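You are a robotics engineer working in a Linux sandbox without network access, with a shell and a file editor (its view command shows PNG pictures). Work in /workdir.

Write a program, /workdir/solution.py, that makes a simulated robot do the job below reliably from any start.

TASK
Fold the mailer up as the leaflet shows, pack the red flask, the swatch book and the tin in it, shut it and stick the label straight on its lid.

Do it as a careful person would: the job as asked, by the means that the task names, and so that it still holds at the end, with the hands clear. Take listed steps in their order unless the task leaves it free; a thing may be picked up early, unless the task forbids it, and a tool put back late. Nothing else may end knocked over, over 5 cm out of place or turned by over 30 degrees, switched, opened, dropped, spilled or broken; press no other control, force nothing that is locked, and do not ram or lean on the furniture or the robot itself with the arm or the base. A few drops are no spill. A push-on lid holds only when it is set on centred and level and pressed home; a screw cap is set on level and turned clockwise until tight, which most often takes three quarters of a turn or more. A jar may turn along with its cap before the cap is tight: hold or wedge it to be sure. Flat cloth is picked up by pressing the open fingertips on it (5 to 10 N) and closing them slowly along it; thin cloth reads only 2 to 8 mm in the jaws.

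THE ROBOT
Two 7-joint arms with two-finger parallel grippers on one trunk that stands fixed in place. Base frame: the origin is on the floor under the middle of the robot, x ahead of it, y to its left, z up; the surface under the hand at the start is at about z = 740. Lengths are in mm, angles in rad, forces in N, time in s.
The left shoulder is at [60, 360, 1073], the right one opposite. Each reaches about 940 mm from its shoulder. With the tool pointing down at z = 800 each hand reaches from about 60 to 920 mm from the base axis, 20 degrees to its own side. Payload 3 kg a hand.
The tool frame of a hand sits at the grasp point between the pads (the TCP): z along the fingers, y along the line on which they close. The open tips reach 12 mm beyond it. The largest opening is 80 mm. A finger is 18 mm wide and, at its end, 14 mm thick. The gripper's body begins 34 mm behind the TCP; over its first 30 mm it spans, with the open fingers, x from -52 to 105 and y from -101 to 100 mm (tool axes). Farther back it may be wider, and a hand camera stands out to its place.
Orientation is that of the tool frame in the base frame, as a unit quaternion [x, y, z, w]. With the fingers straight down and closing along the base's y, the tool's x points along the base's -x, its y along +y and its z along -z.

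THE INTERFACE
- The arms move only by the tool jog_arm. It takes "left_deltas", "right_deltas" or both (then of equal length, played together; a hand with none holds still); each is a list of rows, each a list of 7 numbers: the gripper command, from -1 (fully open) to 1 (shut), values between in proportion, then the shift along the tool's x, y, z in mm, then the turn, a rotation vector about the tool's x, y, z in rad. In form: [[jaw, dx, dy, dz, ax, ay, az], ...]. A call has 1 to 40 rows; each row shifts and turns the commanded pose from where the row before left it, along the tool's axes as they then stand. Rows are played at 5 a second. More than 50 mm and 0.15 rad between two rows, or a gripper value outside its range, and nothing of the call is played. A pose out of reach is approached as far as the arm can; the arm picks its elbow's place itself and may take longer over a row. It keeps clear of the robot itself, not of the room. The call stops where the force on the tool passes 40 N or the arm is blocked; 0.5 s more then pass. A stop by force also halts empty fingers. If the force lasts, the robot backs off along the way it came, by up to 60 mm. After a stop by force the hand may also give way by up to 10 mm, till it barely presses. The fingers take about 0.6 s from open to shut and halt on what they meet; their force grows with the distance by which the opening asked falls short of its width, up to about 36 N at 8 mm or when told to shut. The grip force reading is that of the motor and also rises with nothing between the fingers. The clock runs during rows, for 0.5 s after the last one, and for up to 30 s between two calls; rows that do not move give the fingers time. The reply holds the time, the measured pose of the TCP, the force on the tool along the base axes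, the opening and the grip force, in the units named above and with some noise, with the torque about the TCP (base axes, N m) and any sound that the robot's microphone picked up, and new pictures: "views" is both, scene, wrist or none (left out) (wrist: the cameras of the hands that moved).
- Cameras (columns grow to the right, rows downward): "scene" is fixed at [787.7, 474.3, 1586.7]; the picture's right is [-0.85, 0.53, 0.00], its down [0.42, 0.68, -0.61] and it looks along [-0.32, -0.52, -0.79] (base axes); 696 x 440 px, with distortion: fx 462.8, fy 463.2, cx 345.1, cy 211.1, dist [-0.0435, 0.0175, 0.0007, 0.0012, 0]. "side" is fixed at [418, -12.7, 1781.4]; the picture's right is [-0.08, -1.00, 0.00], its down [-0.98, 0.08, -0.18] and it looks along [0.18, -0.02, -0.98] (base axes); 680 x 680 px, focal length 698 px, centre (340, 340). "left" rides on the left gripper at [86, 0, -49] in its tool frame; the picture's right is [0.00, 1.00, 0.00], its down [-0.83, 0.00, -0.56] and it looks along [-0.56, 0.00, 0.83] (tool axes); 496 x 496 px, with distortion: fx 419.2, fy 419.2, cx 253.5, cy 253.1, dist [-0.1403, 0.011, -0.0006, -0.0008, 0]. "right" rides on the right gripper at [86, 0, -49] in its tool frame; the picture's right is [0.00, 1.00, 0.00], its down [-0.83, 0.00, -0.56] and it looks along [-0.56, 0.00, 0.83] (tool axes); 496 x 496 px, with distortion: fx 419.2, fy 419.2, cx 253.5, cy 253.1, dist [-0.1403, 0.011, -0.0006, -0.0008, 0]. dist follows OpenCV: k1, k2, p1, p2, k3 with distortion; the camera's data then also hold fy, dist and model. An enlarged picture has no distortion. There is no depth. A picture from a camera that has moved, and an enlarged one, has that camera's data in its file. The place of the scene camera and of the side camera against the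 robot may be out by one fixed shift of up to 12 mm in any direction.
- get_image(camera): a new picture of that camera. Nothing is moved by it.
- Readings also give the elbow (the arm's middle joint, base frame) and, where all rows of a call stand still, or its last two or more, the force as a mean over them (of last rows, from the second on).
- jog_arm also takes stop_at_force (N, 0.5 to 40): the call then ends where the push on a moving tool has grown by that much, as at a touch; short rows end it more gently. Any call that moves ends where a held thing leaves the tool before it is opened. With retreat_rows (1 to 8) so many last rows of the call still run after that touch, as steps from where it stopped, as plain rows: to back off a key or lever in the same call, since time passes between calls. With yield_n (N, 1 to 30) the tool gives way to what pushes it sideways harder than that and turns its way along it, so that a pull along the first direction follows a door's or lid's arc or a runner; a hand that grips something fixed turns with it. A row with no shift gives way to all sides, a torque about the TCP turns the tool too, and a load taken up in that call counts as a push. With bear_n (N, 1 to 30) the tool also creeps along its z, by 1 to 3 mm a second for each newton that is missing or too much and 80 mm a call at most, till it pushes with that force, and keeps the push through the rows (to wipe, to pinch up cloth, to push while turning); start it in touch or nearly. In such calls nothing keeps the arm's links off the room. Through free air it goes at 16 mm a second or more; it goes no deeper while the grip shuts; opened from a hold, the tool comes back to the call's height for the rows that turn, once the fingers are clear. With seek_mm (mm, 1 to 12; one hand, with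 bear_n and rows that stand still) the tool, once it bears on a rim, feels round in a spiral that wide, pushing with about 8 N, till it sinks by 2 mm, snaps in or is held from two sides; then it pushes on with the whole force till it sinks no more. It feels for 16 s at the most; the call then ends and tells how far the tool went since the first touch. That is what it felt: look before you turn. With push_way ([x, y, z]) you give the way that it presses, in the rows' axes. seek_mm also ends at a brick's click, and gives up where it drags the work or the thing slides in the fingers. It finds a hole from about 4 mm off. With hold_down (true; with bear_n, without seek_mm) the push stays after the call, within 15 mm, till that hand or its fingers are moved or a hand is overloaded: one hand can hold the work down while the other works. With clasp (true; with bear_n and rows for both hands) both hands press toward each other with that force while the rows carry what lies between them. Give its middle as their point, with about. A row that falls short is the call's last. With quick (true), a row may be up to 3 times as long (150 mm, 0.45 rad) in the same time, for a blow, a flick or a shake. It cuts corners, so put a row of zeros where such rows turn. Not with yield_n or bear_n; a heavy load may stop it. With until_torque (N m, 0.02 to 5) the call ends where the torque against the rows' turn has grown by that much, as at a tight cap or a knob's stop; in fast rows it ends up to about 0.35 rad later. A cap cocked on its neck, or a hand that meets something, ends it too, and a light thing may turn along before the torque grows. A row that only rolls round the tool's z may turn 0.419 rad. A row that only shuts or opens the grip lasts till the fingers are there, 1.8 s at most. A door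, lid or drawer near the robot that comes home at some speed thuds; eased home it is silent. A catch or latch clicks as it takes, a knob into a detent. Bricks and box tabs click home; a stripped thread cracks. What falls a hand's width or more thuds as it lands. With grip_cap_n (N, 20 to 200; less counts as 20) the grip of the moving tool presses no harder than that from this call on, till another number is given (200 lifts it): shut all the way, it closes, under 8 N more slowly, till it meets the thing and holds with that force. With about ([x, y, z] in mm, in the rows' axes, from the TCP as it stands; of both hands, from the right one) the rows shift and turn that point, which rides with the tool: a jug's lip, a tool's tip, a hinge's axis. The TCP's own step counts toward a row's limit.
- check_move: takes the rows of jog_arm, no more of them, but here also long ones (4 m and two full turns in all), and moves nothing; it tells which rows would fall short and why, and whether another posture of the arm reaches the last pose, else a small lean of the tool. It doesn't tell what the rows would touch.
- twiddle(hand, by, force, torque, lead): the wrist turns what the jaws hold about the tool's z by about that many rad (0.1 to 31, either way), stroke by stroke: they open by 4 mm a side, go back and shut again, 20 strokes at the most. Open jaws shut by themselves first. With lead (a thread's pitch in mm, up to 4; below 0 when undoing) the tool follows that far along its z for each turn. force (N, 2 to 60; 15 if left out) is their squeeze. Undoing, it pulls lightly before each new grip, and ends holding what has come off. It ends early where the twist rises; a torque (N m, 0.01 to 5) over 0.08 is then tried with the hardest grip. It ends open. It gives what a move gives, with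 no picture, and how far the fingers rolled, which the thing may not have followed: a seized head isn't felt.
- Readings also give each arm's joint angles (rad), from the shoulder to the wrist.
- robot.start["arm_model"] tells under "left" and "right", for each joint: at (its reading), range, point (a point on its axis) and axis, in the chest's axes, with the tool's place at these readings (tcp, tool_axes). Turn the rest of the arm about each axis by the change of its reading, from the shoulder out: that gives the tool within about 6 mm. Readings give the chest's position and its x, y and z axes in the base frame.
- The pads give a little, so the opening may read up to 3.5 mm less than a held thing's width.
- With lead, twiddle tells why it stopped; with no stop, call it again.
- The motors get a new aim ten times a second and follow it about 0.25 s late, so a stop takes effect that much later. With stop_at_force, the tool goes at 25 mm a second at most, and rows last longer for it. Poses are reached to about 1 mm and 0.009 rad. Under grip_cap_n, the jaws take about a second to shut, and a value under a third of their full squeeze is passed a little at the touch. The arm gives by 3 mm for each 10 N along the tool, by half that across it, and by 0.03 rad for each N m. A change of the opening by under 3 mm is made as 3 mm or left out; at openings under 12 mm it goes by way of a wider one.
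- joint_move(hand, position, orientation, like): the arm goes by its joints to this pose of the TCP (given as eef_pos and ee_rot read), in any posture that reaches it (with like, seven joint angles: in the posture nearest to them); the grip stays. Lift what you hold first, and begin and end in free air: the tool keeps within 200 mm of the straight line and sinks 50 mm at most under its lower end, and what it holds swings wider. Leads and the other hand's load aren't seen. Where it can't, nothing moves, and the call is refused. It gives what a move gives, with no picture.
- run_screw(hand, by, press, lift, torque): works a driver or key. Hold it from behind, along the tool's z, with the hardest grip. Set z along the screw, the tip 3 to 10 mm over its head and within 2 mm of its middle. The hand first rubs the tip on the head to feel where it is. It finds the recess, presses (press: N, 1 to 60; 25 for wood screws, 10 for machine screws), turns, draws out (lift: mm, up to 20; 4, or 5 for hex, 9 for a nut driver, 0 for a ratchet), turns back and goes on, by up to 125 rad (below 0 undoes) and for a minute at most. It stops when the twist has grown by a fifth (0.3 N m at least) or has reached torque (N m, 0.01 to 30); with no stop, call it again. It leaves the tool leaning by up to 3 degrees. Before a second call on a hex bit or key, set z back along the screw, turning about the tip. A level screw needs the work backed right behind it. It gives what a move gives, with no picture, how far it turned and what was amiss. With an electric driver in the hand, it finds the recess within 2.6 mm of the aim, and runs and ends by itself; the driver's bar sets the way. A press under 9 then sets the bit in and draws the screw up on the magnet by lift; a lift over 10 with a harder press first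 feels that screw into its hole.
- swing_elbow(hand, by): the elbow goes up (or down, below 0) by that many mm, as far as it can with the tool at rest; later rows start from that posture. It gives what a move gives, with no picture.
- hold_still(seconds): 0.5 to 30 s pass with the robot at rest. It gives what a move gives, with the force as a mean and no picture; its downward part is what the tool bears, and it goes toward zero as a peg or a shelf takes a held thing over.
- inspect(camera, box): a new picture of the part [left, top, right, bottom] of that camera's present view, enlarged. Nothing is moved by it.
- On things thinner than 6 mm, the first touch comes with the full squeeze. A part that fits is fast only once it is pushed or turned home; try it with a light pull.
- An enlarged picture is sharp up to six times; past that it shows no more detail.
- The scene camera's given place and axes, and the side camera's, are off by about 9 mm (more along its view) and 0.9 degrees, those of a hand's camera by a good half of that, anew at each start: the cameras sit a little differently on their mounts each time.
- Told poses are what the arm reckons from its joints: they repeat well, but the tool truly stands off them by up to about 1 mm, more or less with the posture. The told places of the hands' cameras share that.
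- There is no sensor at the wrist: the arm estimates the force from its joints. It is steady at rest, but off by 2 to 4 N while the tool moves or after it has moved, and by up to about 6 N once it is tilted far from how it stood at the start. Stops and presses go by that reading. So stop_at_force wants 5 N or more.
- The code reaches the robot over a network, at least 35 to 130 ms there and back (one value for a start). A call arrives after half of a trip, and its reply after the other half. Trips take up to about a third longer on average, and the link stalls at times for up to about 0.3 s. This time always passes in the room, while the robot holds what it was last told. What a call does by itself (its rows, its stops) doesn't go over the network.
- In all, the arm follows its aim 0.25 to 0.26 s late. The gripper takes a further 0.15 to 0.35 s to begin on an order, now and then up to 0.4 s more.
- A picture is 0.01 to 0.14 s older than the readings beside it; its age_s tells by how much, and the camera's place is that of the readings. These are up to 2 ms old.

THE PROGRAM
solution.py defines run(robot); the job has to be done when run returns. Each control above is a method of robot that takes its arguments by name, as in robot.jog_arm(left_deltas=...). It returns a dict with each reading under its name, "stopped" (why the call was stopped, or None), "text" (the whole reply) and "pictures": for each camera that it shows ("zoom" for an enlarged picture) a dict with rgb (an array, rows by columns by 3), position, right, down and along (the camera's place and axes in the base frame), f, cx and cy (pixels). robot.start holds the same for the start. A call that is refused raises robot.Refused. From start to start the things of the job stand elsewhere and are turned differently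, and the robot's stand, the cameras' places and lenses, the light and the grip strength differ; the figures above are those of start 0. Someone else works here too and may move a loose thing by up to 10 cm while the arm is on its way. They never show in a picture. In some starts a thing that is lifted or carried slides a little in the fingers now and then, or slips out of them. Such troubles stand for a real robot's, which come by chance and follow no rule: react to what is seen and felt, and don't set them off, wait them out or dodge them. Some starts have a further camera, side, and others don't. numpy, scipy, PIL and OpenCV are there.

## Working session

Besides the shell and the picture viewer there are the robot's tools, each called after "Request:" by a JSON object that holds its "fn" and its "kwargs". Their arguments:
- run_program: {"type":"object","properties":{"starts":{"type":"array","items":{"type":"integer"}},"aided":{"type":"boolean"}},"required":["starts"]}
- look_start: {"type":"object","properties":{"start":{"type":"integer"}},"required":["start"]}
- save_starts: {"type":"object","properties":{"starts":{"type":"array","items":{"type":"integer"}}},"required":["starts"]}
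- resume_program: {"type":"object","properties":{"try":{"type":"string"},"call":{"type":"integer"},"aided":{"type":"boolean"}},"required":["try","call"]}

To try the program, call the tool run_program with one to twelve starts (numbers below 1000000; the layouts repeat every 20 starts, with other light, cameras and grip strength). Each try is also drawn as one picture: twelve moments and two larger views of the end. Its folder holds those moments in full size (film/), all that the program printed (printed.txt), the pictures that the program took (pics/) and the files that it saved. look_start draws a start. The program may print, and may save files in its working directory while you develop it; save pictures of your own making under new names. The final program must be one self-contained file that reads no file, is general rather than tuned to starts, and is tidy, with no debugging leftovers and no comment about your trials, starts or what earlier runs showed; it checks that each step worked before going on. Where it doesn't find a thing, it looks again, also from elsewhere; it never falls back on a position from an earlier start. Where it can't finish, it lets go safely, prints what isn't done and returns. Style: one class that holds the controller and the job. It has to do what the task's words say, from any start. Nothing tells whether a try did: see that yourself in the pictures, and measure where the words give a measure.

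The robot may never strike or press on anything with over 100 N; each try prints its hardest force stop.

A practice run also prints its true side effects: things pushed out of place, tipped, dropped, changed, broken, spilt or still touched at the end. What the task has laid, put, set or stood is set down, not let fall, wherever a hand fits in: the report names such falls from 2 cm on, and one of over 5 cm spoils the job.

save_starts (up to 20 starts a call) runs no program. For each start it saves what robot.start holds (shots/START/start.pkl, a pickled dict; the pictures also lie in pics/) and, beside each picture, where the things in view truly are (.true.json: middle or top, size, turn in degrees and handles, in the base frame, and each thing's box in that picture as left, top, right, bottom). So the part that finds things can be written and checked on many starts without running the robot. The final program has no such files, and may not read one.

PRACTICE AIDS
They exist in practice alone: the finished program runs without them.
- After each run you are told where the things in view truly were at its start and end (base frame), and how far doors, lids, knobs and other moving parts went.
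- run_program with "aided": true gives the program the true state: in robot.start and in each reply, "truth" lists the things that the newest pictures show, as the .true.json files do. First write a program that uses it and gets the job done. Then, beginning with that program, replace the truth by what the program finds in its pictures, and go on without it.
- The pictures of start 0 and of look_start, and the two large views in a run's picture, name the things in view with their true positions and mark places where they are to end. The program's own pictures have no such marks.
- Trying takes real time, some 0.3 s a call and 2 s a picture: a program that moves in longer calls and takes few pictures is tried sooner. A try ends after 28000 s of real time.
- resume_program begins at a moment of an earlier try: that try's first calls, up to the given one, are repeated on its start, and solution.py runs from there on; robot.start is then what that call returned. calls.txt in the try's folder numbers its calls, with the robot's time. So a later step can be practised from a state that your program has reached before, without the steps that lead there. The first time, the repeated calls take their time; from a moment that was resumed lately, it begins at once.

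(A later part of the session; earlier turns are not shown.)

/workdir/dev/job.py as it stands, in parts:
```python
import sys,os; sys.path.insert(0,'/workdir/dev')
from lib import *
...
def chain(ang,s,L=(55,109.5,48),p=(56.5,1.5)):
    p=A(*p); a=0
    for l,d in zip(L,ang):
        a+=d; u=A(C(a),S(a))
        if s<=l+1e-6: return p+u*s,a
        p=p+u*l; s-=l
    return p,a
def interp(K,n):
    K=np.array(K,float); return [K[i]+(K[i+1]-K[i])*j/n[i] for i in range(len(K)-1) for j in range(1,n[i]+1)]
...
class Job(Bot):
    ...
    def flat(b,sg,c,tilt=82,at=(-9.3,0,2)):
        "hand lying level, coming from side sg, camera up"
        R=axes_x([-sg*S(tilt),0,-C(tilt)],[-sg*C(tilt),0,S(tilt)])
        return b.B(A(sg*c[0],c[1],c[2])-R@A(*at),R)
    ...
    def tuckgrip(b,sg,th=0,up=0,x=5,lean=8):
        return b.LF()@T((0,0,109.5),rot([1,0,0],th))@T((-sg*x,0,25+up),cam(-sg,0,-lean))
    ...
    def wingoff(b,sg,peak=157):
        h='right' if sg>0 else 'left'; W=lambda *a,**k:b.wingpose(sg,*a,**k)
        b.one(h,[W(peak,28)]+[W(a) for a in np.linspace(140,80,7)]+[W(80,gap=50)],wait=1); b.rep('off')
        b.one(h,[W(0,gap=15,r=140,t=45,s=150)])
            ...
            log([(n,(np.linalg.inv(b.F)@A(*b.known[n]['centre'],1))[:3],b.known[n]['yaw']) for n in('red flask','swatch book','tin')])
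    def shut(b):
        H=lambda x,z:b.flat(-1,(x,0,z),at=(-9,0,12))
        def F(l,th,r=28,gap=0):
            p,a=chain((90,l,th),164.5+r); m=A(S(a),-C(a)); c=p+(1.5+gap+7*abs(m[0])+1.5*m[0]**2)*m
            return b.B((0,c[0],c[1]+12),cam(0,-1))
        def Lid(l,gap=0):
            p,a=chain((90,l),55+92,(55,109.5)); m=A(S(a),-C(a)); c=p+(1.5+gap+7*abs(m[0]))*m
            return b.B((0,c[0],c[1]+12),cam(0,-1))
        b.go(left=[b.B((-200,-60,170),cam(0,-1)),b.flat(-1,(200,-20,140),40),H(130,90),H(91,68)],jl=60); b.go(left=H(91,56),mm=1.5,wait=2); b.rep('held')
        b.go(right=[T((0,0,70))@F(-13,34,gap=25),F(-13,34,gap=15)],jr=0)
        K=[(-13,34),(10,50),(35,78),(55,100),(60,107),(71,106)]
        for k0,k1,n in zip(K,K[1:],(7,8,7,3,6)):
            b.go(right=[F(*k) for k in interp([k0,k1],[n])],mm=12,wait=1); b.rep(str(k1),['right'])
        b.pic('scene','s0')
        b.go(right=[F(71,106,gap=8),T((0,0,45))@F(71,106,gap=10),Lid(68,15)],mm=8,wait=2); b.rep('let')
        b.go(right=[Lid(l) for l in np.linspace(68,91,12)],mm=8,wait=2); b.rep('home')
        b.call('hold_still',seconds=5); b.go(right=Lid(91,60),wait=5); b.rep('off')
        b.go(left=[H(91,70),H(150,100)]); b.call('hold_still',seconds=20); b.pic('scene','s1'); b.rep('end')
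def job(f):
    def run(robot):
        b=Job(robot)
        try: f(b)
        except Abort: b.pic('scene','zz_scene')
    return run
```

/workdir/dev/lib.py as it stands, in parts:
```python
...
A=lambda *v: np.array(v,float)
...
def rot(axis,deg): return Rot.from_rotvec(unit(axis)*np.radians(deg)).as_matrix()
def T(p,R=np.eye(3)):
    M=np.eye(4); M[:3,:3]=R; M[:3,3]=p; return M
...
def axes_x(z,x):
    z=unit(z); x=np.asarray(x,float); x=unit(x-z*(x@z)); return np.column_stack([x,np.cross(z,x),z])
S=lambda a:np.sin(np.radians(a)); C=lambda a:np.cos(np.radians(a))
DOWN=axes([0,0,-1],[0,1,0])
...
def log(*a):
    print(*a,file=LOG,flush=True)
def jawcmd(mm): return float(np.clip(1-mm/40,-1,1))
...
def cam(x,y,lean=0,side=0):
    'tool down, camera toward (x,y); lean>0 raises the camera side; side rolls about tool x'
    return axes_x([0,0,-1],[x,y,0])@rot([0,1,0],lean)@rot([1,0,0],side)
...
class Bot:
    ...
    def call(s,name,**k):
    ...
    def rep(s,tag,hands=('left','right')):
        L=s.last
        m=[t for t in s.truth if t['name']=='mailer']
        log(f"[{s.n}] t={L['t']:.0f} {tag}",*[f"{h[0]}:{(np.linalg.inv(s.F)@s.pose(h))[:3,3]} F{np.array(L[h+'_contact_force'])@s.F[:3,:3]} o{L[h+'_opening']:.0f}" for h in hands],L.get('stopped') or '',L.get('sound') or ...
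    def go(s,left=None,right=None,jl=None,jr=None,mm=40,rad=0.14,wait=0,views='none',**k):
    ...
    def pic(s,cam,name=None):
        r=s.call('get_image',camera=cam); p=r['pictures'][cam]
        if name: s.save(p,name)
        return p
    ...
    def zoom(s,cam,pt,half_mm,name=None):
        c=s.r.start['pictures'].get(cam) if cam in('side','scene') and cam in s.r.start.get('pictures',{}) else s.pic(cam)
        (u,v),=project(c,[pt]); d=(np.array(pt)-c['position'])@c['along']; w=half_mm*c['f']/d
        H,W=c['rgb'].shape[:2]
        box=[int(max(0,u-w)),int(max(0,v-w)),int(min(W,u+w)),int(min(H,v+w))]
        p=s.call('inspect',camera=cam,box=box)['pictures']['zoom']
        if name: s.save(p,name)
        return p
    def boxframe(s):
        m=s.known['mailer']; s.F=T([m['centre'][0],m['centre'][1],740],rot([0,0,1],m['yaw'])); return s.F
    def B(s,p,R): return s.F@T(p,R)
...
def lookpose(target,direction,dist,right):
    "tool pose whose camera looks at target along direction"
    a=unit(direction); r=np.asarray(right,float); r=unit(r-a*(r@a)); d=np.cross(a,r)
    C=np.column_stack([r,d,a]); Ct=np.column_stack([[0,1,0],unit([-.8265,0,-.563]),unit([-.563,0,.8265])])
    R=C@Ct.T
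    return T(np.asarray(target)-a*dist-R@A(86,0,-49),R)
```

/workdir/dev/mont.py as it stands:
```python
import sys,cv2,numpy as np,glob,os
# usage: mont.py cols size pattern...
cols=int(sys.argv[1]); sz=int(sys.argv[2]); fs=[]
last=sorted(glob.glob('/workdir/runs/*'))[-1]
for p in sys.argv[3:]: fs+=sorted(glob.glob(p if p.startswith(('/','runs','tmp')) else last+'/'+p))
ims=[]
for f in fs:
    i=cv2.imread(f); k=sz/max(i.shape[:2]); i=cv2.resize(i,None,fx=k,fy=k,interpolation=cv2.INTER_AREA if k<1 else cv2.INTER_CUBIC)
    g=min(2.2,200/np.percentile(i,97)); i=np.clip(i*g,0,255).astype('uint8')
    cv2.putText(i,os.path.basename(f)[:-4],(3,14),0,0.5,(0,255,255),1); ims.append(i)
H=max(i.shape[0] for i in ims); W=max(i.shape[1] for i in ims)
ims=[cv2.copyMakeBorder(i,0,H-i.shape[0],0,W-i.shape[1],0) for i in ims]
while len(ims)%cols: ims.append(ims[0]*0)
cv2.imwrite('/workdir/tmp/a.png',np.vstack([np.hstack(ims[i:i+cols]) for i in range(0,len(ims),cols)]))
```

```bash
cd /workdir; dev/L 260
```

```text
/workdir/runs/075_start18
[2] t=466 free l:[-240.5    0.   260.3] F[ 0.5 -0.  -1.3] o40 r:[230.1   0.3 270.4] F[ 1.2 -1.5  0.6] o50   | lbe=90 lfe=90 liw=97 llw=92 low=90 lwt=82 rlw=92 row=90 rwt=81 tf=34 ([539.0, 71.0, 741.0], -90.0, 0)
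[4] t=474 held l:[-103.6    0.    69. ] F[3.7 1.7 7.6] o60 r:[229.8   0.6 270.5] F[ 0.3 -1.8 -0.2] o50   | bw=90 fw=90 lbe=90 lfe=90 liw=97 llw=92 low=90 lwt=82 l=-13 tf=34 ([539.0, 71.0, 741.0], -90.0, 0)
[6] t=480 (10, 50) r:[  0.   15.5 195.3] F[ 0.9 -0.   1. ] o0   | fw=90 lbe=90 lfe=90 liw=97 llw=92 low=90 lwt=82 l=13 rlw=92 tf=39 ([539.0, 70.0, 742.0], -90.0, 0)
[7] t=482 (35, 78) r:[ -0.7 -35.2 153.9] F[ 3.3 -2.6  5.7] o0   | fw=90 lbe=90 lfe=90 liw=97 llw=92 low=90 lwt=82 l=38 rlw=92 tf=55 ([540.0, 70.0, 741.0], -90.0, 0)
[8] t=484 (55, 100) r:[  0.4 -54.4 110.2] F[ 3.7 -3.3  3.2] o0   | fw=90 lbe=90 lfe=90 liw=97 llw=92 low=90 lwt=82 l=65 rlw=92 tf=46 ([549.0, 70.0, 741.0], -87.0, 0)
[9] t=486 (60, 107) r:[  0.  -55.8  98.5] F[ 2.5 -3.1  2.2] o0   | fw=90 lbe=90 lfe=90 liw=97 llw=92 low=90 lwt=82 l=72 rlw=92 tf=45 ([551.0, 70.0, 741.0], -86.0, 0)
[10] t=488 (71, 106) r:[ -0.  -59.1  77.3] F[ 2.2 -3.3  2.5] o0   | fw=90 lbe=90 lfe=90 liw=97 llw=92 low=90 lwt=82 l=82 rlw=92 tf=43 ([551.0, 70.0, 741.0], -86.0, 0)
[12] t=491 let l:[-103.8   -0.2   67.2] F[3.6 3.4 1.9] o60 r:[ -0.5 -22.2 120.6] F[-0.  -1.6  0.2] o0   | fw=90 lbe=90 lfe=90 liw=97 llw=92 low=90 lwt=82 l=62 rlw=92 tf=38 ([577.0, 66.0, 741.0], -76.0, 0)
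[13] t=495 home l:[-103.9   -0.4   67.2] F[3.3 3.2 1.9] o60 r:[ -0.5 -35.3  70.6] F[ 1.7 -1.8  6.3] o0   | fw=90 lbe=90 lfe=90 liw=97 llw=92 low=90 lwt=82 l=87 rlw=92 tf=38 ([577.0, 66.0, 741.0], -76.0, 0)
[15] t=502 off l:[-103.8   -0.7   67.2] F[3.3 2.5 1.7] o60 r:[ -0.3 -37.4 128.3] F[ 1.3 -1.  -1. ] o0   | fw=90 lbe=90 lfe=90 liw=97 llw=92 low=90 lwt=82 l=56 rlw=92 tf=37 ([577.0, 66.0, 741.0], -76.0, 0)
[18] t=524 end l:[-162.3   -0.8  110.5] F[ 4.4  2.5 -2.1] o60 r:[ -0.3 -37.2 128.2] F[ 0.8 -1.3 -0.6] o0   | fw=90 lbe=90 lfe=90 liw=97 llw=92 low=90 lwt=82 l=56 rlw=92 tf=37 ([577.0, 67.0, 741.0], -77.0, 0)
```

```bash
cd /workdir; python3 - <<'E'
s=open('/workdir/dev/job.py').read()
s=s.replace("""    def shut(b):""","""    def crease_tuck(b,peak=122):
        def F(th,r=37,gap=0,l=-13,w=60):
            p,a=chain((90,l,th),164.5+r); m=A(S(a),-C(a)); c=p+(1.5+gap+7*abs(m[0]))*m
            return b.B((-5,c[0]+7+w/2,c[1]+12),cam(1,0))
        b.go(jr=60,wait=4); b.go(right=[b.tuckgrip(-1,34,50),T((0,0,45))@F(34,gap=12),F(34,gap=12)])
        b.go(right=[F(a) for a in np.linspace(34,peak,16)],mm=10,wait=2); b.rep('creased'); b.call('hold_still',seconds=8)
        b.go(right=[F(a) for a in np.linspace(peak,60,7)]+[T((0,0,50))@F(60,gap=10)]); b.rep('crease off')
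    def shut(b):""")
s=s.replace("b.go(left=H(91,56),mm=1.5,wait=2); b.rep('held')","b.rep('above'); b.go(left=H(91,52),mm=1.5,wait=2); b.rep('held')")
s=s.replace("[T((0,0,70))@F(-13,34,gap=25),F(-13,34,gap=15)]","[T((0,0,50))@F(-13,66,gap=25),F(-13,66,gap=12)]")
s=s.replace("K=[(-13,34),(10,50),(35,78),(55,100),(60,107),(71,106)]","K=[(-13,66),(10,72),(35,84),(55,103),(60,108),(71,106)]")
open('/workdir/dev/job.py','w').write(s)
E
grep -n . runs/070_start18/calls.txt | tail -9; cat > solution.py <<'E'
import sys,os; sys.path.insert(0,'/workdir/dev')
from job import *
@job
def run(b):
    b.F=T((540,72,740),rot([0,0,1],-90)); B=b.B; b.jaw['left']=jawcmd(14.4)
    b.crease_tuck(); b.wingoff(-1,161)
    b.go(left=[B((-240,0,260),cam(0,-1))],right=[B((120,60,300),cam(0,-1))])
    b.pic('scene'); b.boxframe(); b.rep('free'); b.shut()
E
```

```text
181:181 446.6 s get_image
182:182 452.5 s jog_arm
183:183 452.6 s get_image
184:184 454.6 s jog_arm
185:185 457.4 s jog_arm
186:186 458.8 s jog_arm
187:187 461.0 s jog_arm
188:188 463.0 s jog_arm
189:189 463.1 s get_image
```

Request:
{"fn": "resume_program", "kwargs": {"try": "070_start18", "call": 184, "aided": true}}

```text
start 18: the program ran to its end; ended at 539 s after 25 calls; force stops 0; side effects: none; picture: runs/076_start18/film.png
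truly, at the start (base frame, mm): mailer middle [542.0, 18.0, 742.0], turned -149.0 degrees; red flask middle [513.0, 276.0, 749.0], turned 25.0 degrees; mailer inside top [544.0, 15.0, 743.0], turned -149.0 degrees; swatch book middle [590.0, 340.0, 748.0], turned 2.0 degrees; tin middle [415.0, 385.0, 749.0], turned -53.0 degrees; label middle [451.0, -357.0, 815.0], turned -65.0 degrees; mailer tuck flap middle [667.0, -192.0, 741.0], turned to 0.0 degrees (shut 90.0, open 0.0); mailer lid middle [627.0, -125.0, 742.0], turned to 0.0 degrees (shut 90.0, open 0.0); mailer left lid wing middle [715.0, -74.0, 742.0], turned to 0.0 degrees (shut 90.0, open 0.0); mailer right lid wing middle [540.0, -178.0, 742.0], turned to -0.0 degrees (shut 90.0, open 0.0); mailer back wall middle [585.0, -54.0, 742.0], turned to -0.1 degrees (shut 90.0, open 0.0); mailer left front ear middle [598.0, 148.0, 742.0], turned to -0.0 degrees (shut 90.0, open 0.0); label feeder middle [491.0, -338.0, 777.0], turned -65.0 degrees; mailer left back ear middle [683.0, 6.0, 742.0], turned to -0.0 degrees (shut 90.0, open 0.0); mailer right back ear middle [486.0, -112.0, 742.0], turned to -0.0 degrees (shut 90.0, open 0.0); mailer leaflet middle [882.0, 18.0, 873.0], turned -90.0 degrees
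truly, at the end (base frame, mm): mailer middle [550.0, 66.0, 741.0], turned -93.0 degrees; red flask middle [466.0, 297.0, 749.0], turned -10.0 degrees; mailer inside top [554.0, 66.0, 743.0], turned -93.0 degrees; swatch book middle [574.0, 342.0, 748.0], turned -13.0 degrees; tin middle [415.0, 385.0, 749.0], turned -53.0 degrees; label middle [451.0, -357.0, 815.0], turned -65.0 degrees; mailer left wall top middle [554.0, 156.0, 797.0], turned to 82.0 degrees (shut 90.0, open 0.0); mailer tuck flap middle [588.0, 64.0, 915.0], turned to 69.1 degrees (shut 90.0, open 0.0); mailer left lid wing middle [593.0, 144.0, 853.0], turned to 94.0 degrees (shut 90.0, open 0.0); mailer lid middle [609.0, 63.0, 851.0], turned to -1.4 degrees (shut 90.0, open 0.0); mailer front wall middle [493.0, 69.0, 769.0], turned to 89.9 degrees (shut 90.0, open 0.0); mailer left outer wall middle [554.0, 159.0, 769.0], turned to 89.5 degrees (shut 90.0, open 0.0); mailer left inner wall middle [554.0, 152.0, 770.0], turned to 97.2 degrees (shut 90.0, open 0.0); mailer right lid wing middle [584.0, -17.0, 853.0], turned to 92.2 degrees (shut 90.0, open 0.0); mailer right wall top middle [545.0, -24.0, 797.0], turned to 80.8 degrees (shut 90.0, open 0.0); mailer right front ear middle [513.0, -22.0, 768.0], turned to 89.5 degrees (shut 90.0, open 0.0)
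truly, parts that move: mailer tuck flap turns from 90 (shut) to 0 (open) degrees: 0 at the start, -0.6 to 118.7 on the way, 69.1 at the end; mailer lid turns from 90 (shut) to 0 (open) degrees: 0 at the start, -12.8 to 24.5 on the way, -1.4 at the end; mailer left lid wing turns from 90 (shut) to 0 (open) degrees: 0 at the start, 0 to 162.6 on the way, 94 at the end; mailer right lid wing turns from 90 (shut) to 0 (open) degrees: -0 at the start, -0 to 92.4 on the way, 92.2 at the end; mailer back wall turns from 90 (shut) to 0 (open) degrees: -0.1 at the start, -0.1 to 91.4 on the way, 89.4 at the end; mailer left front ear turns from 90 (shut) to 0 (open) degrees: -0 at the start, -0 to -0 on the way, -0 at the end; mailer left back ear turns from 90 (shut) to 0 (open) degrees: -0 at the start, -0 to -0 on the way, -0 at the end; mailer right back ear turns from 90 (shut) to 0 (open) degrees: -0 at the start, -0 to 89.5 on the way, 89.5 at the end
```

```bash
cd /workdir; dev/L 260
```

```text
/workdir/runs/076_start18
[3] t=463 creased l:[-64.7  66.2 118.6] F[ 2.9  2.7 -1. ] o14 r:[ -5.8  82.2 170.2] F[ 1.4 -0.9  7.2] o60   | bw=90 fw=90 liw=97 llw=163 low=90 lwt=82 l=-8 rbe=90 rlw=92 rwt=81 tf=118 ([544.0, 73.0, 742.0], -91.0, 0)
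[5] t=474 crease off l:[-64.6  66.5 118.7] F[ 3.4  2.9 -1. ] o14 r:[ -4.7 102.7 261.8] F[-0.2 -1.2 -1.5] o60   | bw=90 fw=90 liw=97 llw=160 low=90 lwt=82 l=-12 rbe=90 rlw=92 rwt=81 tf=70 ([543.0, 71.0, 742.0], -90.0, 0)
[6] t=477 off l:[-155.3   72.   116.8] F[ 2.7  2.2 -0.8] o40 r:[ -5.2 102.6 261.4] F[ 0.2 -0.2 -0.6] o60   | bw=90 fw=90 liw=97 llw=94 low=90 lwt=82 l=-12 rbe=90 rlw=92 rwt=81 tf=70 ([549.0, 66.0, 741.0], -93.0, 0)
[9] t=481 free l:[-246.3  -21.7  260.1] F[-0.3  0.5  0.5] o40 r:[111.4  57.6 298.8] F[ 0.7 -0.8  2.1] o60   | llw=94 low=90 lwt=82 l=-12 rbe=90 riw=98 rlw=92 row=90 rwt=81 tf=70 ([549.0, 66.0, 741.0], -93.0, 0)
[10] t=487 above l:[-103.     0.1   78.6] F[ 2.6  2.1 -1.8] o60 r:[111.2  57.5 299. ] F[-0.1 -0.7 -0.1] o60   | bw=90 fw=90 liw=97 llw=94 low=90 lwt=82 l=-12 rlw=92 rwt=81 tf=70 ([549.0, 66.0, 741.0], -93.0, 0)
[11] t=490 held l:[-101.8    0.2   69.2] F[ 2.1  1.1 15.4] o60 r:[111.3  57.3 299.2] F[-0.2 -0.6 -0.3] o60   | bw=90 fw=90 liw=97 llw=94 low=90 lwt=82 l=-12 riw=98 rlw=92 tf=70 ([549.0, 66.0, 741.0], -93.0, 0)
[13] t=494 (10, 72) r:[ -0.2  10.2 182.7] F[ 0.9 -0.4  1.1] o0   | bw=91 fw=90 liw=97 llw=94 low=90 lwt=82 l=6 rlw=92 rwt=81 tf=78 ([549.0, 66.0, 741.0], -93.0, 0)
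[14] t=496 (35, 84) r:[ -1.  -33.7 149.8] F[-0.8 -0.8  2.2] o0   | bw=91 fw=90 liw=97 llw=94 low=90 lwt=82 l=24 rlw=92 rwt=81 tf=94 ([549.0, 66.0, 741.0], -93.0, 0)
[15] t=499 (55, 103) r:[ -0.6 -53.  108.9] F[ 1.1 -1.9  0.6] o0   | bw=91 fw=90 liw=97 llw=94 low=90 lwt=82 l=7 rlw=92 rwt=81 tf=99 ([549.0, 66.0, 741.0], -93.0, 0)
[16] t=500 (60, 108) r:[ -0.8 -53.8  98.7] F[ 1.6 -2.2  2.8] o0   | fw=90 liw=97 llw=94 low=90 lwt=82 l=9 riw=98 rlw=92 rwt=81 tf=109 ([549.0, 66.0, 741.0], -93.0, 0)
[17] t=502 (71, 106) r:[ -0.7 -58.9  76.7] F[ 1.9  0.3 -0.9] o0   | bw=91 fw=90 liw=97 llw=94 low=90 lwt=82 l=3 riw=98 row=90 rwt=81 ([549.0, 66.0, 741.0], -93.0, 0)
[19] t=506 let l:[-101.8    0.7   69.1] F[ 2.2  1.2 15.3] o60 r:[ -0.6 -21.7 120. ] F[-0.2 -1.3  0.5] o0   | bw=89 fw=90 liw=97 llw=94 low=90 lwt=82 l=-8 riw=98 rlw=92 rwt=81 tf=70 ([550.0, 66.0, 741.0], -93.0, 0)
[20] t=509 home l:[-101.8    0.7   69.1] F[ 2.3  1.4 15.4] o60 r:[ -0.2 -36.2  67.6] F[-0.7 -1.9  0.7] o0   | bw=89 fw=90 liw=97 llw=94 low=90 lwt=82 l=-2 rbe=90 riw=98 row=90 rwt=81 ([550.0, 66.0, 741.0], -93.0, 0)
[22] t=517 off l:[-101.8    0.9   68.9] F[ 2.3  2.  15.4] o60 r:[ -0.4 -36.5 127.6] F[ 0.  -0.8  0.2] o0   | bw=89 fw=90 liw=97 llw=94 low=90 lwt=82 l=-2 riw=98 rlw=92 rwt=81 tf=69 ([550.0, 66.0, 741.0], -93.0, 0)
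[25] t=539 end l:[-161.5   -0.8  110.7] F[ 3.9  3.5 -1.3] o60 r:[ -0.7 -36.3 127.5] F[ 0.6 -1.6  0.4] o0   | fw=90 liw=97 llw=94 low=90 lwt=82 l=-1 riw=98 rlw=92 rwt=81 tf=69 ([550.0, 66.0, 741.0], -93.0, 0)
```

```bash
cd /workdir
python3 - <<'E'
s=open('/workdir/dev/job.py').read()
i=s.index("    def shut(b):"); j=s.index("def job(f):")
s=s[:i]+"""    def shut(b):
        H=lambda x,z:b.flat(-1,(x,0,z),at=(-9,0,12))
        def P(y,z,w): return b.B((0,y-w/2,z+12),cam(1,0)),w
        def lid(l,s): 
            p,a=chain((90,l),55+s,(55,109.5)); return p+1.5*A(S(a),-C(a))
        def push(l,s,w,gap=0): y,z=lid(l,s); return P(y+gap,z,w)
        def both(l,th,w=57):
            s=np.linspace(20,105,341); r=[]
            for q in s:
                y,z=lid(l,q); p,a=chain((90,l,th),164.5+1e-3); r.append((A(y-w,z)-p)@A(S(a),-C(a))-1.5)
            return push(l,s[np.abs(r).argmin()],w)
        b.go(left=[b.B((-200,-60,170),cam(0,-1)),b.flat(-1,(200,-20,140),40),H(130,90),H(91,68)],jl=60); b.go(left=H(91,52),mm=1.5,wait=2); b.rep('held')
        b.go(right=[T((0,0,70))@push(-13,99,80,12)[0],push(-13,99,80,12)],jr=80)
        b.go(right=[push(l,np.interp(l,[0,48],[99,95]),80) for l in np.linspace(-13,48,16)]+[push(48,95,57)],mm=12,wait=3); b.rep('48',['right'])
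        K=[(50,66),(56,88),(60,104),(63,108),(71,105)]
        for k0,k1,n in zip(K,K[1:],(5,5,3,5)):
            b.go(right=[both(*k) for k in interp([k0,k1],[n])],mm=5,wait=1); b.rep(str(k1),['right'])
        b.pic('scene','s0')
        b.go(right=[push(l,s,57) for l,s in interp([(71,52),(78,62),(86,62),(91.5,62)],[5,4,5])],mm=5,wait=2); b.rep('home')
        b.call('hold_still',seconds=5); b.go(right=T((0,0,60))@b.cmd['right'],wait=5); b.rep('off')
        b.go(left=[H(91,70),H(150,100)]); b.call('hold_still',seconds=30); b.pic('scene','s1'); b.rep('end')
"""+s[j:]
open('/workdir/dev/job.py','w').write(s)
E
cat > solution.py <<'E'
import sys,os; sys.path.insert(0,'/workdir/dev')
from job import *
@job
def run(b):
    b.pic('scene'); b.boxframe(); b.rep('free'); b.go(right=b.B((120,60,300),cam(1,0))); b.shut()
E
```

```text
(no output)
```

Request:
{"fn": "resume_program", "kwargs": {"try": "076_start18", "call": 193, "aided": true}}

```text
start 18: the program ran to its end; ended at 551 s after 17 calls; force stops 0; side effects: none; picture: runs/077_start18/film.png
truly, at the start (base frame, mm): mailer middle [542.0, 18.0, 742.0], turned -149.0 degrees; red flask middle [513.0, 276.0, 749.0], turned 25.0 degrees; mailer inside top [544.0, 15.0, 743.0], turned -149.0 degrees; swatch book middle [590.0, 340.0, 748.0], turned 2.0 degrees; tin middle [415.0, 385.0, 749.0], turned -53.0 degrees; label middle [451.0, -357.0, 815.0], turned -65.0 degrees; mailer tuck flap middle [667.0, -192.0, 741.0], turned to 0.0 degrees (shut 90.0, open 0.0); mailer lid middle [627.0, -125.0, 742.0], turned to 0.0 degrees (shut 90.0, open 0.0); mailer left lid wing middle [715.0, -74.0, 742.0], turned to 0.0 degrees (shut 90.0, open 0.0); mailer right lid wing middle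 [540.0, -178.0, 742.0], turned to -0.0 degrees (shut 90.0, open 0.0); mailer back wall middle [585.0, -54.0, 742.0], turned to -0.1 degrees (shut 90.0, open 0.0); mailer left front ear middle [598.0, 148.0, 742.0], turned to -0.0 degrees (shut 90.0, open 0.0); label feeder middle [491.0, -338.0, 777.0], turned -65.0 degrees; mailer left back ear middle [683.0, 6.0, 742.0], turned to -0.0 degrees (shut 90.0, open 0.0); mailer right back ear middle [486.0, -112.0, 742.0], turned to -0.0 degrees (shut 90.0, open 0.0); mailer leaflet middle [882.0, 18.0, 873.0], turned -90.0 degrees
truly, at the end (base frame, mm): mailer middle [549.0, 66.0, 741.0], turned -93.0 degrees; red flask middle [466.0, 297.0, 749.0], turned -10.0 degrees; swatch book middle [574.0, 342.0, 748.0], turned -13.0 degrees; tin middle [415.0, 385.0, 749.0], turned -53.0 degrees; label middle [451.0, -357.0, 815.0], turned -65.0 degrees; mailer lid middle [550.0, 66.0, 796.0], turned to 89.6 degrees (shut 90.0, open 0.0); mailer left wall top middle [554.0, 156.0, 797.0], turned to 82.0 degrees (shut 90.0, open 0.0); mailer tuck flap middle [495.0, 69.0, 771.0], turned to 90.0 degrees (shut 90.0, open 0.0); mailer front wall middle [493.0, 69.0, 769.0], turned to 89.1 degrees (shut 90.0, open 0.0); mailer left outer wall middle [554.0, 159.0, 769.0], turned to 89.5 degrees (shut 90.0, open 0.0); mailer left inner wall middle [554.0, 152.0, 770.0], turned to 97.2 degrees (shut 90.0, open 0.0); mailer left lid wing middle [553.0, 146.0, 776.0], turned to 94.0 degrees (shut 90.0, open 0.0); mailer left front ear middle [522.0, 157.0, 768.0], turned to 89.5 degrees (shut 90.0, open 0.0); mailer right wall top middle [545.0, -24.0, 797.0], turned to 80.6 degrees (shut 90.0, open 0.0); mailer right lid wing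 middle [544.0, -15.0, 776.0], turned to 92.2 degrees (shut 90.0, open 0.0); mailer back wall middle [605.0, 63.0, 769.0], turned to 91.3 degrees (shut 90.0, open 0.0)
truly, parts that move: mailer tuck flap turns from 90 (shut) to 0 (open) degrees: 0 at the start, 0 to 118.7 on the way, 90 at the end; mailer lid turns from 90 (shut) to 0 (open) degrees: 0 at the start, -12.8 to 89.6 on the way, 89.6 at the end; mailer left lid wing turns from 90 (shut) to 0 (open) degrees: 0 at the start, 0 to 162.6 on the way, 94 at the end; mailer right lid wing turns from 90 (shut) to 0 (open) degrees: -0 at the start, -0 to 92.3 on the way, 92.2 at the end; mailer back wall turns from 90 (shut) to 0 (open) degrees: -0.1 at the start, -0.1 to 91.4 on the way, 91.3 at the end; mailer left front ear turns from 90 (shut) to 0 (open) degrees: -0 at the start, -0 to 89.5 on the way, 89.5 at the end; mailer left back ear turns from 90 (shut) to 0 (open) degrees: -0 at the start, -0 to 89.8 on the way, 89.5 at the end; mailer right back ear turns from 90 (shut) to 0 (open) degrees: -0 at the start, -0 to -0 on the way, -0 at the end
```

```bash
cd /workdir; dev/L 260
```

```text
/workdir/runs/077_start18
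[1] t=481 free l:[-245.8  -22.   260.2] F[-0.   0.4  0.7] o40 r:[111.5  56.4 298.6] F[ 1.  -1.7  0.7] o60   | lbe=90 liw=97 llw=94 low=90 lwt=82 l=-12 rlw=92 row=90 rwt=81 tf=70 ([549.0, 66.0, 741.0], -93.0, 0)
[4] t=493 held l:[-101.8    2.1   69. ] F[ 3.2  0.6 15.4] o60 r:[119.6  60.4 300.5] F[-0.6 -0.8 -0.9] o60   | bw=90 fw=90 lbe=90 liw=97 llw=94 low=90 lwt=82 l=-12 rlw=92 tf=70 ([549.0, 66.0, 741.0], -93.0, 0)
[6] t=499 48 r:[  0.9 -41.  132.7] F[0.1 0.  0.9] o57   | bw=91 fw=90 lbe=90 liw=97 llw=94 low=90 lwt=82 l=46 rlw=92 tf=70 ([549.0, 66.0, 741.0], -93.0, 0)
[7] t=502 (56, 88) r:[  0.2 -24.6 107. ] F[ 1.2 -2.6  3. ] o57   | fw=90 lbe=90 liw=97 llw=94 low=90 lwt=82 l=54 rlw=92 rwt=81 tf=90 ([549.0, 66.0, 741.0], -93.0, 0)
[8] t=504 (60, 104) r:[  0.3 -18.9  99.4] F[ 0.6 -5.8  6.2] o58   | fw=90 lbe=90 liw=97 llw=94 low=90 lwt=82 l=58 rlw=92 rwt=81 tf=102 ([549.0, 66.0, 741.0], -93.0, 0)
[9] t=505 (63, 108) r:[  0.  -17.3  96. ] F[ 1.8 -5.6  6.7] o58   | fw=90 lbe=90 liw=97 llw=94 low=90 lwt=82 l=60 rlw=92 rwt=81 tf=106 ([549.0, 66.0, 741.0], -93.0, 0)
[10] t=507 (71, 105) r:[ -0.2 -20.8  89.5] F[-1.2 -4.   8. ] o58   | fw=90 lbe=90 liw=97 llw=94 low=90 lwt=82 l=67 rlw=92 rwt=81 tf=102 ([550.0, 66.0, 741.0], -93.0, 0)
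[12] t=511 home l:[-101.7    2.7   69. ] F[ 4.   1.7 14.9] o60 r:[  1.  -32.2  69.1] F[2.3 0.  5.2] o57   | bw=91 fw=89 lbe=90 liw=97 llw=94 low=90 lwt=82 l=89 rlw=92 row=90 rwt=81 tf=90 ([549.0, 66.0, 741.0], -93.0, 0)
[14] t=519 off l:[-101.6    2.7   68.9] F[ 3.9  1.8 14.8] o60 r:[  0.9 -33.1 127.6] F[ 0.3 -1.4  0.9] o57   | bw=91 fw=89 lbe=90 liw=97 llw=94 low=90 lwt=82 l=90 rlw=92 row=90 rwt=81 tf=90 ([549.0, 66.0, 741.0], -93.0, 0)
[17] t=550 end l:[-161.3    1.5  110.9] F[ 4.1  2.3 -1.6] o60 r:[  0.7 -32.8 127.4] F[ 0.8 -1.5  1.3] o57   | bw=91 fw=89 lbe=90 liw=97 llw=94 low=90 lwt=82 l=90 rlw=92 row=90 rwt=81 tf=90 ([549.0, 66.0, 741.0], -93.0, 0)
```

```bash
cd /workdir
cat > solution.py <<'E'
import sys,os; sys.path.insert(0,'/workdir/dev')
from job import *
@job
def run(b):
    b.boxframe(); m=b.known['label']; c=A(*m['centre']); u=A(C(m['yaw']+90),S(m['yaw']+90),0); v=np.cross(u,(0,0,1)); z=A(0,0,1)
    b.go(left=[b.B((-240,0,260),cam(0,-1))],right=T((480,-200,1000),DOWN),jr=80)
    b.go(right=lookpose(c,-z+0.2*u,190,v)); b.pic('right','l0')
    b.go(right=lookpose(c,-z*0.55+u,200,v)); b.pic('right','l1')
    b.go(right=T((430,-400,980),DOWN))
    b.go(right=lookpose(c,-z*0.6-v,210,u)); b.pic('right','l2')
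    b.go(right=T((430,-400,980),DOWN)); b.pic('scene')
    b.zoom('scene',c,90,'l3')
E
```

```text
(no output)
```

Request:
{"fn": "resume_program", "kwargs": {"try": "077_start18", "call": 210, "aided": true}}

```text
start 18: the program ran to its end; ended at 559 s after 3 calls; force stops 0; side effects: none; picture: runs/078_start18/film.png
truly, at the start (base frame, mm): mailer middle [542.0, 18.0, 742.0], turned -149.0 degrees; red flask middle [513.0, 276.0, 749.0], turned 25.0 degrees; mailer inside top [544.0, 15.0, 743.0], turned -149.0 degrees; swatch book middle [590.0, 340.0, 748.0], turned 2.0 degrees; tin middle [415.0, 385.0, 749.0], turned -53.0 degrees; label middle [451.0, -357.0, 815.0], turned -65.0 degrees; mailer tuck flap middle [667.0, -192.0, 741.0], turned to 0.0 degrees (shut 90.0, open 0.0); mailer lid middle [627.0, -125.0, 742.0], turned to 0.0 degrees (shut 90.0, open 0.0); mailer left lid wing middle [715.0, -74.0, 742.0], turned to 0.0 degrees (shut 90.0, open 0.0); mailer right lid wing middle [540.0, -178.0, 742.0], turned to -0.0 degrees (shut 90.0, open 0.0); mailer back wall middle [585.0, -54.0, 742.0], turned to -0.1 degrees (shut 90.0, open 0.0); mailer left front ear middle [598.0, 148.0, 742.0], turned to -0.0 degrees (shut 90.0, open 0.0); label feeder middle [491.0, -338.0, 777.0], turned -65.0 degrees; mailer left back ear middle [683.0, 6.0, 742.0], turned to -0.0 degrees (shut 90.0, open 0.0); mailer right back ear middle [486.0, -112.0, 742.0], turned to -0.0 degrees (shut 90.0, open 0.0); mailer leaflet middle [882.0, 18.0, 873.0], turned -90.0 degrees
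truly, at the end (base frame, mm): mailer middle [549.0, 66.0, 741.0], turned -93.0 degrees; red flask middle [466.0, 297.0, 749.0], turned -10.0 degrees; mailer inside top [553.0, 66.0, 743.0], turned -93.0 degrees; swatch book middle [574.0, 342.0, 748.0], turned -13.0 degrees; tin middle [415.0, 385.0, 749.0], turned -53.0 degrees; label middle [451.0, -357.0, 815.0], turned -65.0 degrees; label feeder middle [491.0, -338.0, 777.0], turned -65.0 degrees; mailer left wall top middle [554.0, 156.0, 797.0], turned to 82.0 degrees (shut 90.0, open 0.0); mailer left outer wall middle [554.0, 159.0, 769.0], turned to 89.5 degrees (shut 90.0, open 0.0); mailer left lid wing middle [553.0, 146.0, 776.0], turned to 94.0 degrees (shut 90.0, open 0.0); mailer left inner wall middle [554.0, 152.0, 770.0], turned to 97.2 degrees (shut 90.0, open 0.0); mailer left front ear middle [522.0, 157.0, 768.0], turned to 89.5 degrees (shut 90.0, open 0.0); mailer lid middle [550.0, 66.0, 796.0], turned to 89.6 degrees (shut 90.0, open 0.0); mailer tuck flap middle [495.0, 69.0, 771.0], turned to 90.0 degrees (shut 90.0, open 0.0); mailer front wall middle [493.0, 69.0, 769.0], turned to 89.1 degrees (shut 90.0, open 0.0); mailer back wall middle [605.0, 63.0, 769.0], turned to 91.3 degrees (shut 90.0, open 0.0)
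truly, parts that move: mailer tuck flap turns from 90 (shut) to 0 (open) degrees: 0 at the start, 0 to 105.5 on the way, 90 at the end; mailer lid turns from 90 (shut) to 0 (open) degrees: 0 at the start, -11.5 to 89.6 on the way, 89.6 at the end; mailer left lid wing turns from 90 (shut) to 0 (open) degrees: 0 at the start, 0 to 94.2 on the way, 94 at the end; mailer right lid wing turns from 90 (shut) to 0 (open) degrees: -0 at the start, -0 to 92.3 on the way, 92.2 at the end; mailer back wall turns from 90 (shut) to 0 (open) degrees: -0.1 at the start, -0.1 to 91.3 on the way, 91.3 at the end; mailer left front ear turns from 90 (shut) to 0 (open) degrees: -0 at the start, -0 to 89.8 on the way, 89.5 at the end; mailer left back ear turns from 90 (shut) to 0 (open) degrees: -0 at the start, -0 to 89.8 on the way, 89.5 at the end; mailer right back ear turns from 90 (shut) to 0 (open) degrees: -0 at the start, -0 to -0 on the way, -0 at the end
```

```bash
cd /workdir; dev/L 260; python3 dev/mont.py 2 600 'runs/078_start18/l?.png'
```

```text
/workdir/runs/078_start18
  ?? off right 17.1 ['right hand out of reach, approached as far as the arm can: row 19 (row 19: joint 4, 6 at its end (1 is at the shoulder); short by 6.0 mm and 0.07 rad)', "right joints allow a turn about the tool's z of: [1.222, -4.538]"]
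[2] t=559 ABORT l:[-239.9   -1.4  260.1] F[ 0.3 -1.  -0.8] o60 r:[ 444.2 -122.3  173.2] F[ 1.  -0.5  2.3] o80   | bw=91 fw=89 lbe=90 lfe=90 liw=97 llw=94 low=90 lwt=82 l=90 tf=90 ([549.0, 66.0, 741.0], -93.0, 0)Traceback (most recent call last):
  File "/workdir/dev/mont.py", line 11, in <module>
    H=max(i.shape[0] for i in ims); W=max(i.shape[1] for i in ims)
ValueError: max() iterable argument is empty
```

View /workdir/tmp/a.png

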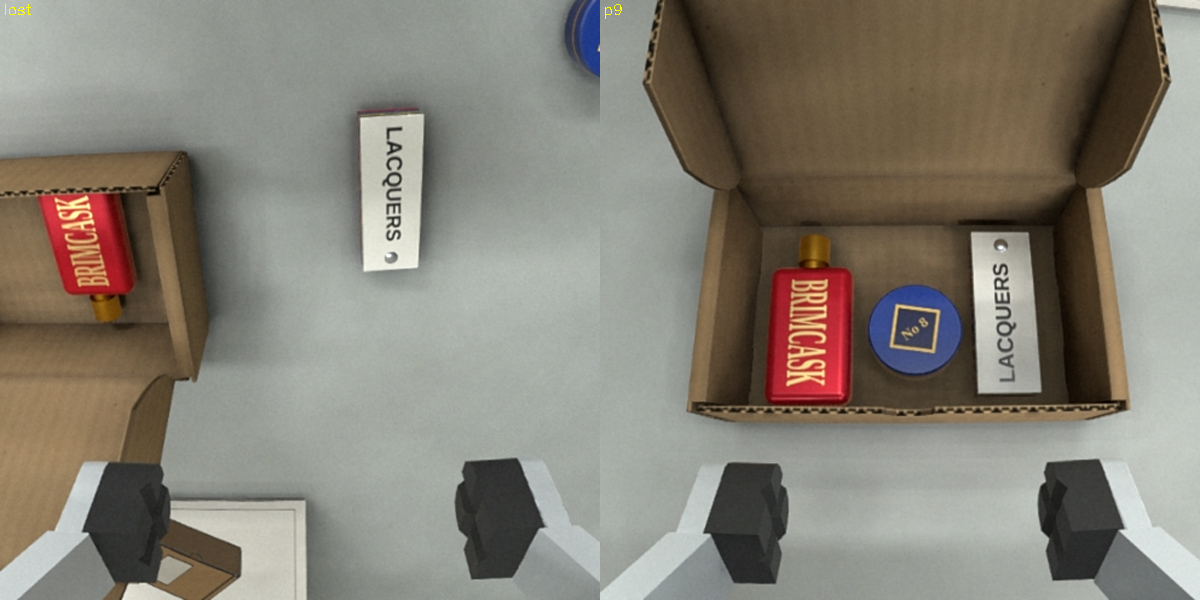

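```bash
cd /workdir; sed -i 's/-z+0.2\*u,190,v)/-z+0.4*u,190,-v)/; s/-z\*0.55+u,200,v)/-z*0.55+u,200,-v)/; s/-z\*0.6-v,210,u)/-z*0.6+v,210,u)/; s/T((430,-400,980),DOWN)/T((430,-300,980),DOWN)/' solution.py
```

```text
(no output)
```

Request:
{"fn": "resume_program", "kwargs": {"try": "077_start18", "call": 210, "aided": true}}

```text
start 18: the program ran to its end; ended at 558 s after 5 calls; force stops 0; side effects: none; picture: runs/079_start18/film.png
truly, at the start (base frame, mm): mailer middle [542.0, 18.0, 742.0], turned -149.0 degrees; red flask middle [513.0, 276.0, 749.0], turned 25.0 degrees; mailer inside top [544.0, 15.0, 743.0], turned -149.0 degrees; swatch book middle [590.0, 340.0, 748.0], turned 2.0 degrees; tin middle [415.0, 385.0, 749.0], turned -53.0 degrees; label middle [451.0, -357.0, 815.0], turned -65.0 degrees; mailer tuck flap middle [667.0, -192.0, 741.0], turned to 0.0 degrees (shut 90.0, open 0.0); mailer lid middle [627.0, -125.0, 742.0], turned to 0.0 degrees (shut 90.0, open 0.0); mailer left lid wing middle [715.0, -74.0, 742.0], turned to 0.0 degrees (shut 90.0, open 0.0); mailer right lid wing middle [540.0, -178.0, 742.0], turned to -0.0 degrees (shut 90.0, open 0.0); mailer back wall middle [585.0, -54.0, 742.0], turned to -0.1 degrees (shut 90.0, open 0.0); mailer left front ear middle [598.0, 148.0, 742.0], turned to -0.0 degrees (shut 90.0, open 0.0); label feeder middle [491.0, -338.0, 777.0], turned -65.0 degrees; mailer left back ear middle [683.0, 6.0, 742.0], turned to -0.0 degrees (shut 90.0, open 0.0); mailer right back ear middle [486.0, -112.0, 742.0], turned to -0.0 degrees (shut 90.0, open 0.0); mailer leaflet middle [882.0, 18.0, 873.0], turned -90.0 degrees
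truly, at the end (base frame, mm): red flask middle [466.0, 297.0, 749.0], turned -10.0 degrees; swatch book middle [574.0, 342.0, 748.0], turned -13.0 degrees; label middle [451.0, -357.0, 815.0], turned -65.0 degrees; label feeder middle [491.0, -338.0, 777.0], turned -65.0 degrees; mailer left wall top middle [554.0, 156.0, 797.0], turned to 82.0 degrees (shut 90.0, open 0.0); mailer left outer wall middle [554.0, 159.0, 769.0], turned to 89.5 degrees (shut 90.0, open 0.0); mailer left lid wing middle [553.0, 146.0, 776.0], turned to 94.0 degrees (shut 90.0, open 0.0); mailer left inner wall middle [554.0, 152.0, 770.0], turned to 97.2 degrees (shut 90.0, open 0.0); mailer lid middle [550.0, 66.0, 796.0], turned to 89.6 degrees (shut 90.0, open 0.0); mailer tuck flap middle [495.0, 69.0, 771.0], turned to 90.0 degrees (shut 90.0, open 0.0); mailer front wall middle [493.0, 69.0, 769.0], turned to 89.1 degrees (shut 90.0, open 0.0); mailer back wall middle [605.0, 63.0, 769.0], turned to 91.3 degrees (shut 90.0, open 0.0); white lead middle [485.0, -695.0, 743.0]; mailer right wall top middle [545.0, -24.0, 797.0], turned to 80.6 degrees (shut 90.0, open 0.0); white plug middle [614.0, -670.0, 747.0], turned -90.0 degrees; mailer right inner wall middle [545.0, -21.0, 771.0], turned to 98.6 degrees (shut 90.0, open 0.0)
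truly, parts that move: mailer tuck flap turns from 90 (shut) to 0 (open) degrees: 0 at the start, 0 to 90 on the way, 90 at the end; mailer lid turns from 90 (shut) to 0 (open) degrees: 0 at the start, 0 to 89.6 on the way, 89.6 at the end; mailer left lid wing turns from 90 (shut) to 0 (open) degrees: 0 at the start, 0 to 94 on the way, 94 at the end; mailer right lid wing turns from 90 (shut) to 0 (open) degrees: -0 at the start, -0 to 92.2 on the way, 92.2 at the end; mailer back wall turns from 90 (shut) to 0 (open) degrees: -0.1 at the start, -0.1 to 91.3 on the way, 91.3 at the end; mailer left front ear turns from 90 (shut) to 0 (open) degrees: -0 at the start, -0 to 89.5 on the way, 89.5 at the end; mailer left back ear turns from 90 (shut) to 0 (open) degrees: -0 at the start, -0 to -0 on the way, -0 at the end; mailer right back ear turns from 90 (shut) to 0 (open) degrees: -0 at the start, -0 to -0 on the way, -0 at the end
```

```bash
cd /workdir; dev/L 260; python3 dev/mont.py 2 600 'runs/079_start18/l?.png'
```

```text
/workdir/runs/079_start18
  ?? off right 16.2 ["right hand out of reach, approached as far as the arm can: row 5 (row 5: the arm would meet the robot's body; short by 15.0 mm and 0.122 rad)", "right joints allow a turn about the tool's z of: [2.094, 0.0]"]
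[4] t=558 ABORT l:[-240.3   -0.7  260.4] F[-0.2 -1.3 -1.4] o60 r:[ 456.8 -128.8  169.9] F[ 0.4 -2.2  0.4] o80   | bw=91 fw=89 liw=97 llw=94 low=90 lwt=82 l=90 riw=99 rwt=81 tf=90 
```

View /workdir/tmp/a.png

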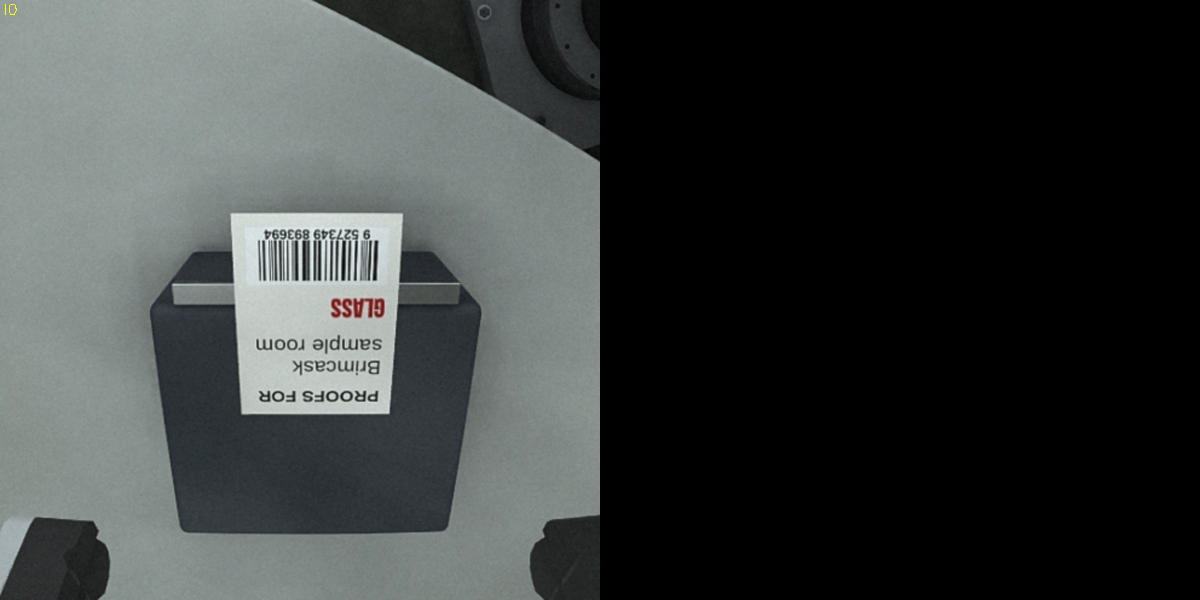

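```bash
cd /workdir; python3 - <<'E'
s=open('/workdir/dev/job.py').read()
s=s.replace("def job(f):","""    def lab(b,F,y,z,phi,psi,w):
        "F: label frame (x across, y along, z up); (y,z): where the label's end lies on the lower pad"
        R=rot([1,0,0],-phi)@rot([0,0,1],psi)@axes_x([0,1,0],[-1,0,0]); n=A(0,S(phi),C(phi)); t=A(0,C(phi),-S(phi))
        return F@T(A(0,y,z)+n*w/2+t*(15-12*C(psi)-9*S(abs(psi))),R),w
def job(f):""")
open('/workdir/dev/job.py','w').write(s)
E
cat > solution.py <<'E'
import sys,os; sys.path.insert(0,'/workdir/dev')
from job import *
@job
def run(b):
    b.boxframe(); m=b.known['label']; c=A(*m['centre']); u=A(C(m['yaw']+90),S(m['yaw']+90),0); v=np.cross(u,(0,0,1)); z=A(0,0,1)
    F=T(c-38*u,rot([0,0,1],m['yaw'])); P=lambda y,z,w,phi=40:b.lab(F,y,z,phi,50,w)
    log(P(0,0,0)[0])
    b.go(left=[b.B((-100,0,300),cam(0,-1))],right=T((500,-350,1000),cam(0,1)),jr=30)
    b.go(right=[P(-30,90,30),P(-25,-3,30)]); b.rep('near')
    b.go(left=lookpose(c-20*u,-z*0.45+v,260,(-1,0,0))); b.pic('left','l0')
    b.go(right=[P(0,-3,30)],mm=8,wait=1); b.zoom('left',c-20*u,70,'l1')
    b.go(right=[P(0.5,4,30),P(2,9,30),P(4,13,30)],mm=2,wait=1); b.zoom('left',c-20*u,70,'l2')
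    b.go(right=[P(4,13,w) for w in np.linspace(30,0,11)],wait=5); b.zoom('left',c-20*u,70,'l3'); b.rep('shut',['right'])
    b.go(right=[P(9,28,0),P(20,45,0)],mm=3,wait=1); b.zoom('left',c-10*u+20*z,70,'l4'); b.rep('up',['right'])
    b.go(right=[P(25,90,0)],mm=3,wait=3); b.zoom('left',c-0*u+55*z,70,'l5'); b.rep('up',['right'])
    log(b.known['label'],b.known['label feeder'])
E
```

```text
(no output)
```

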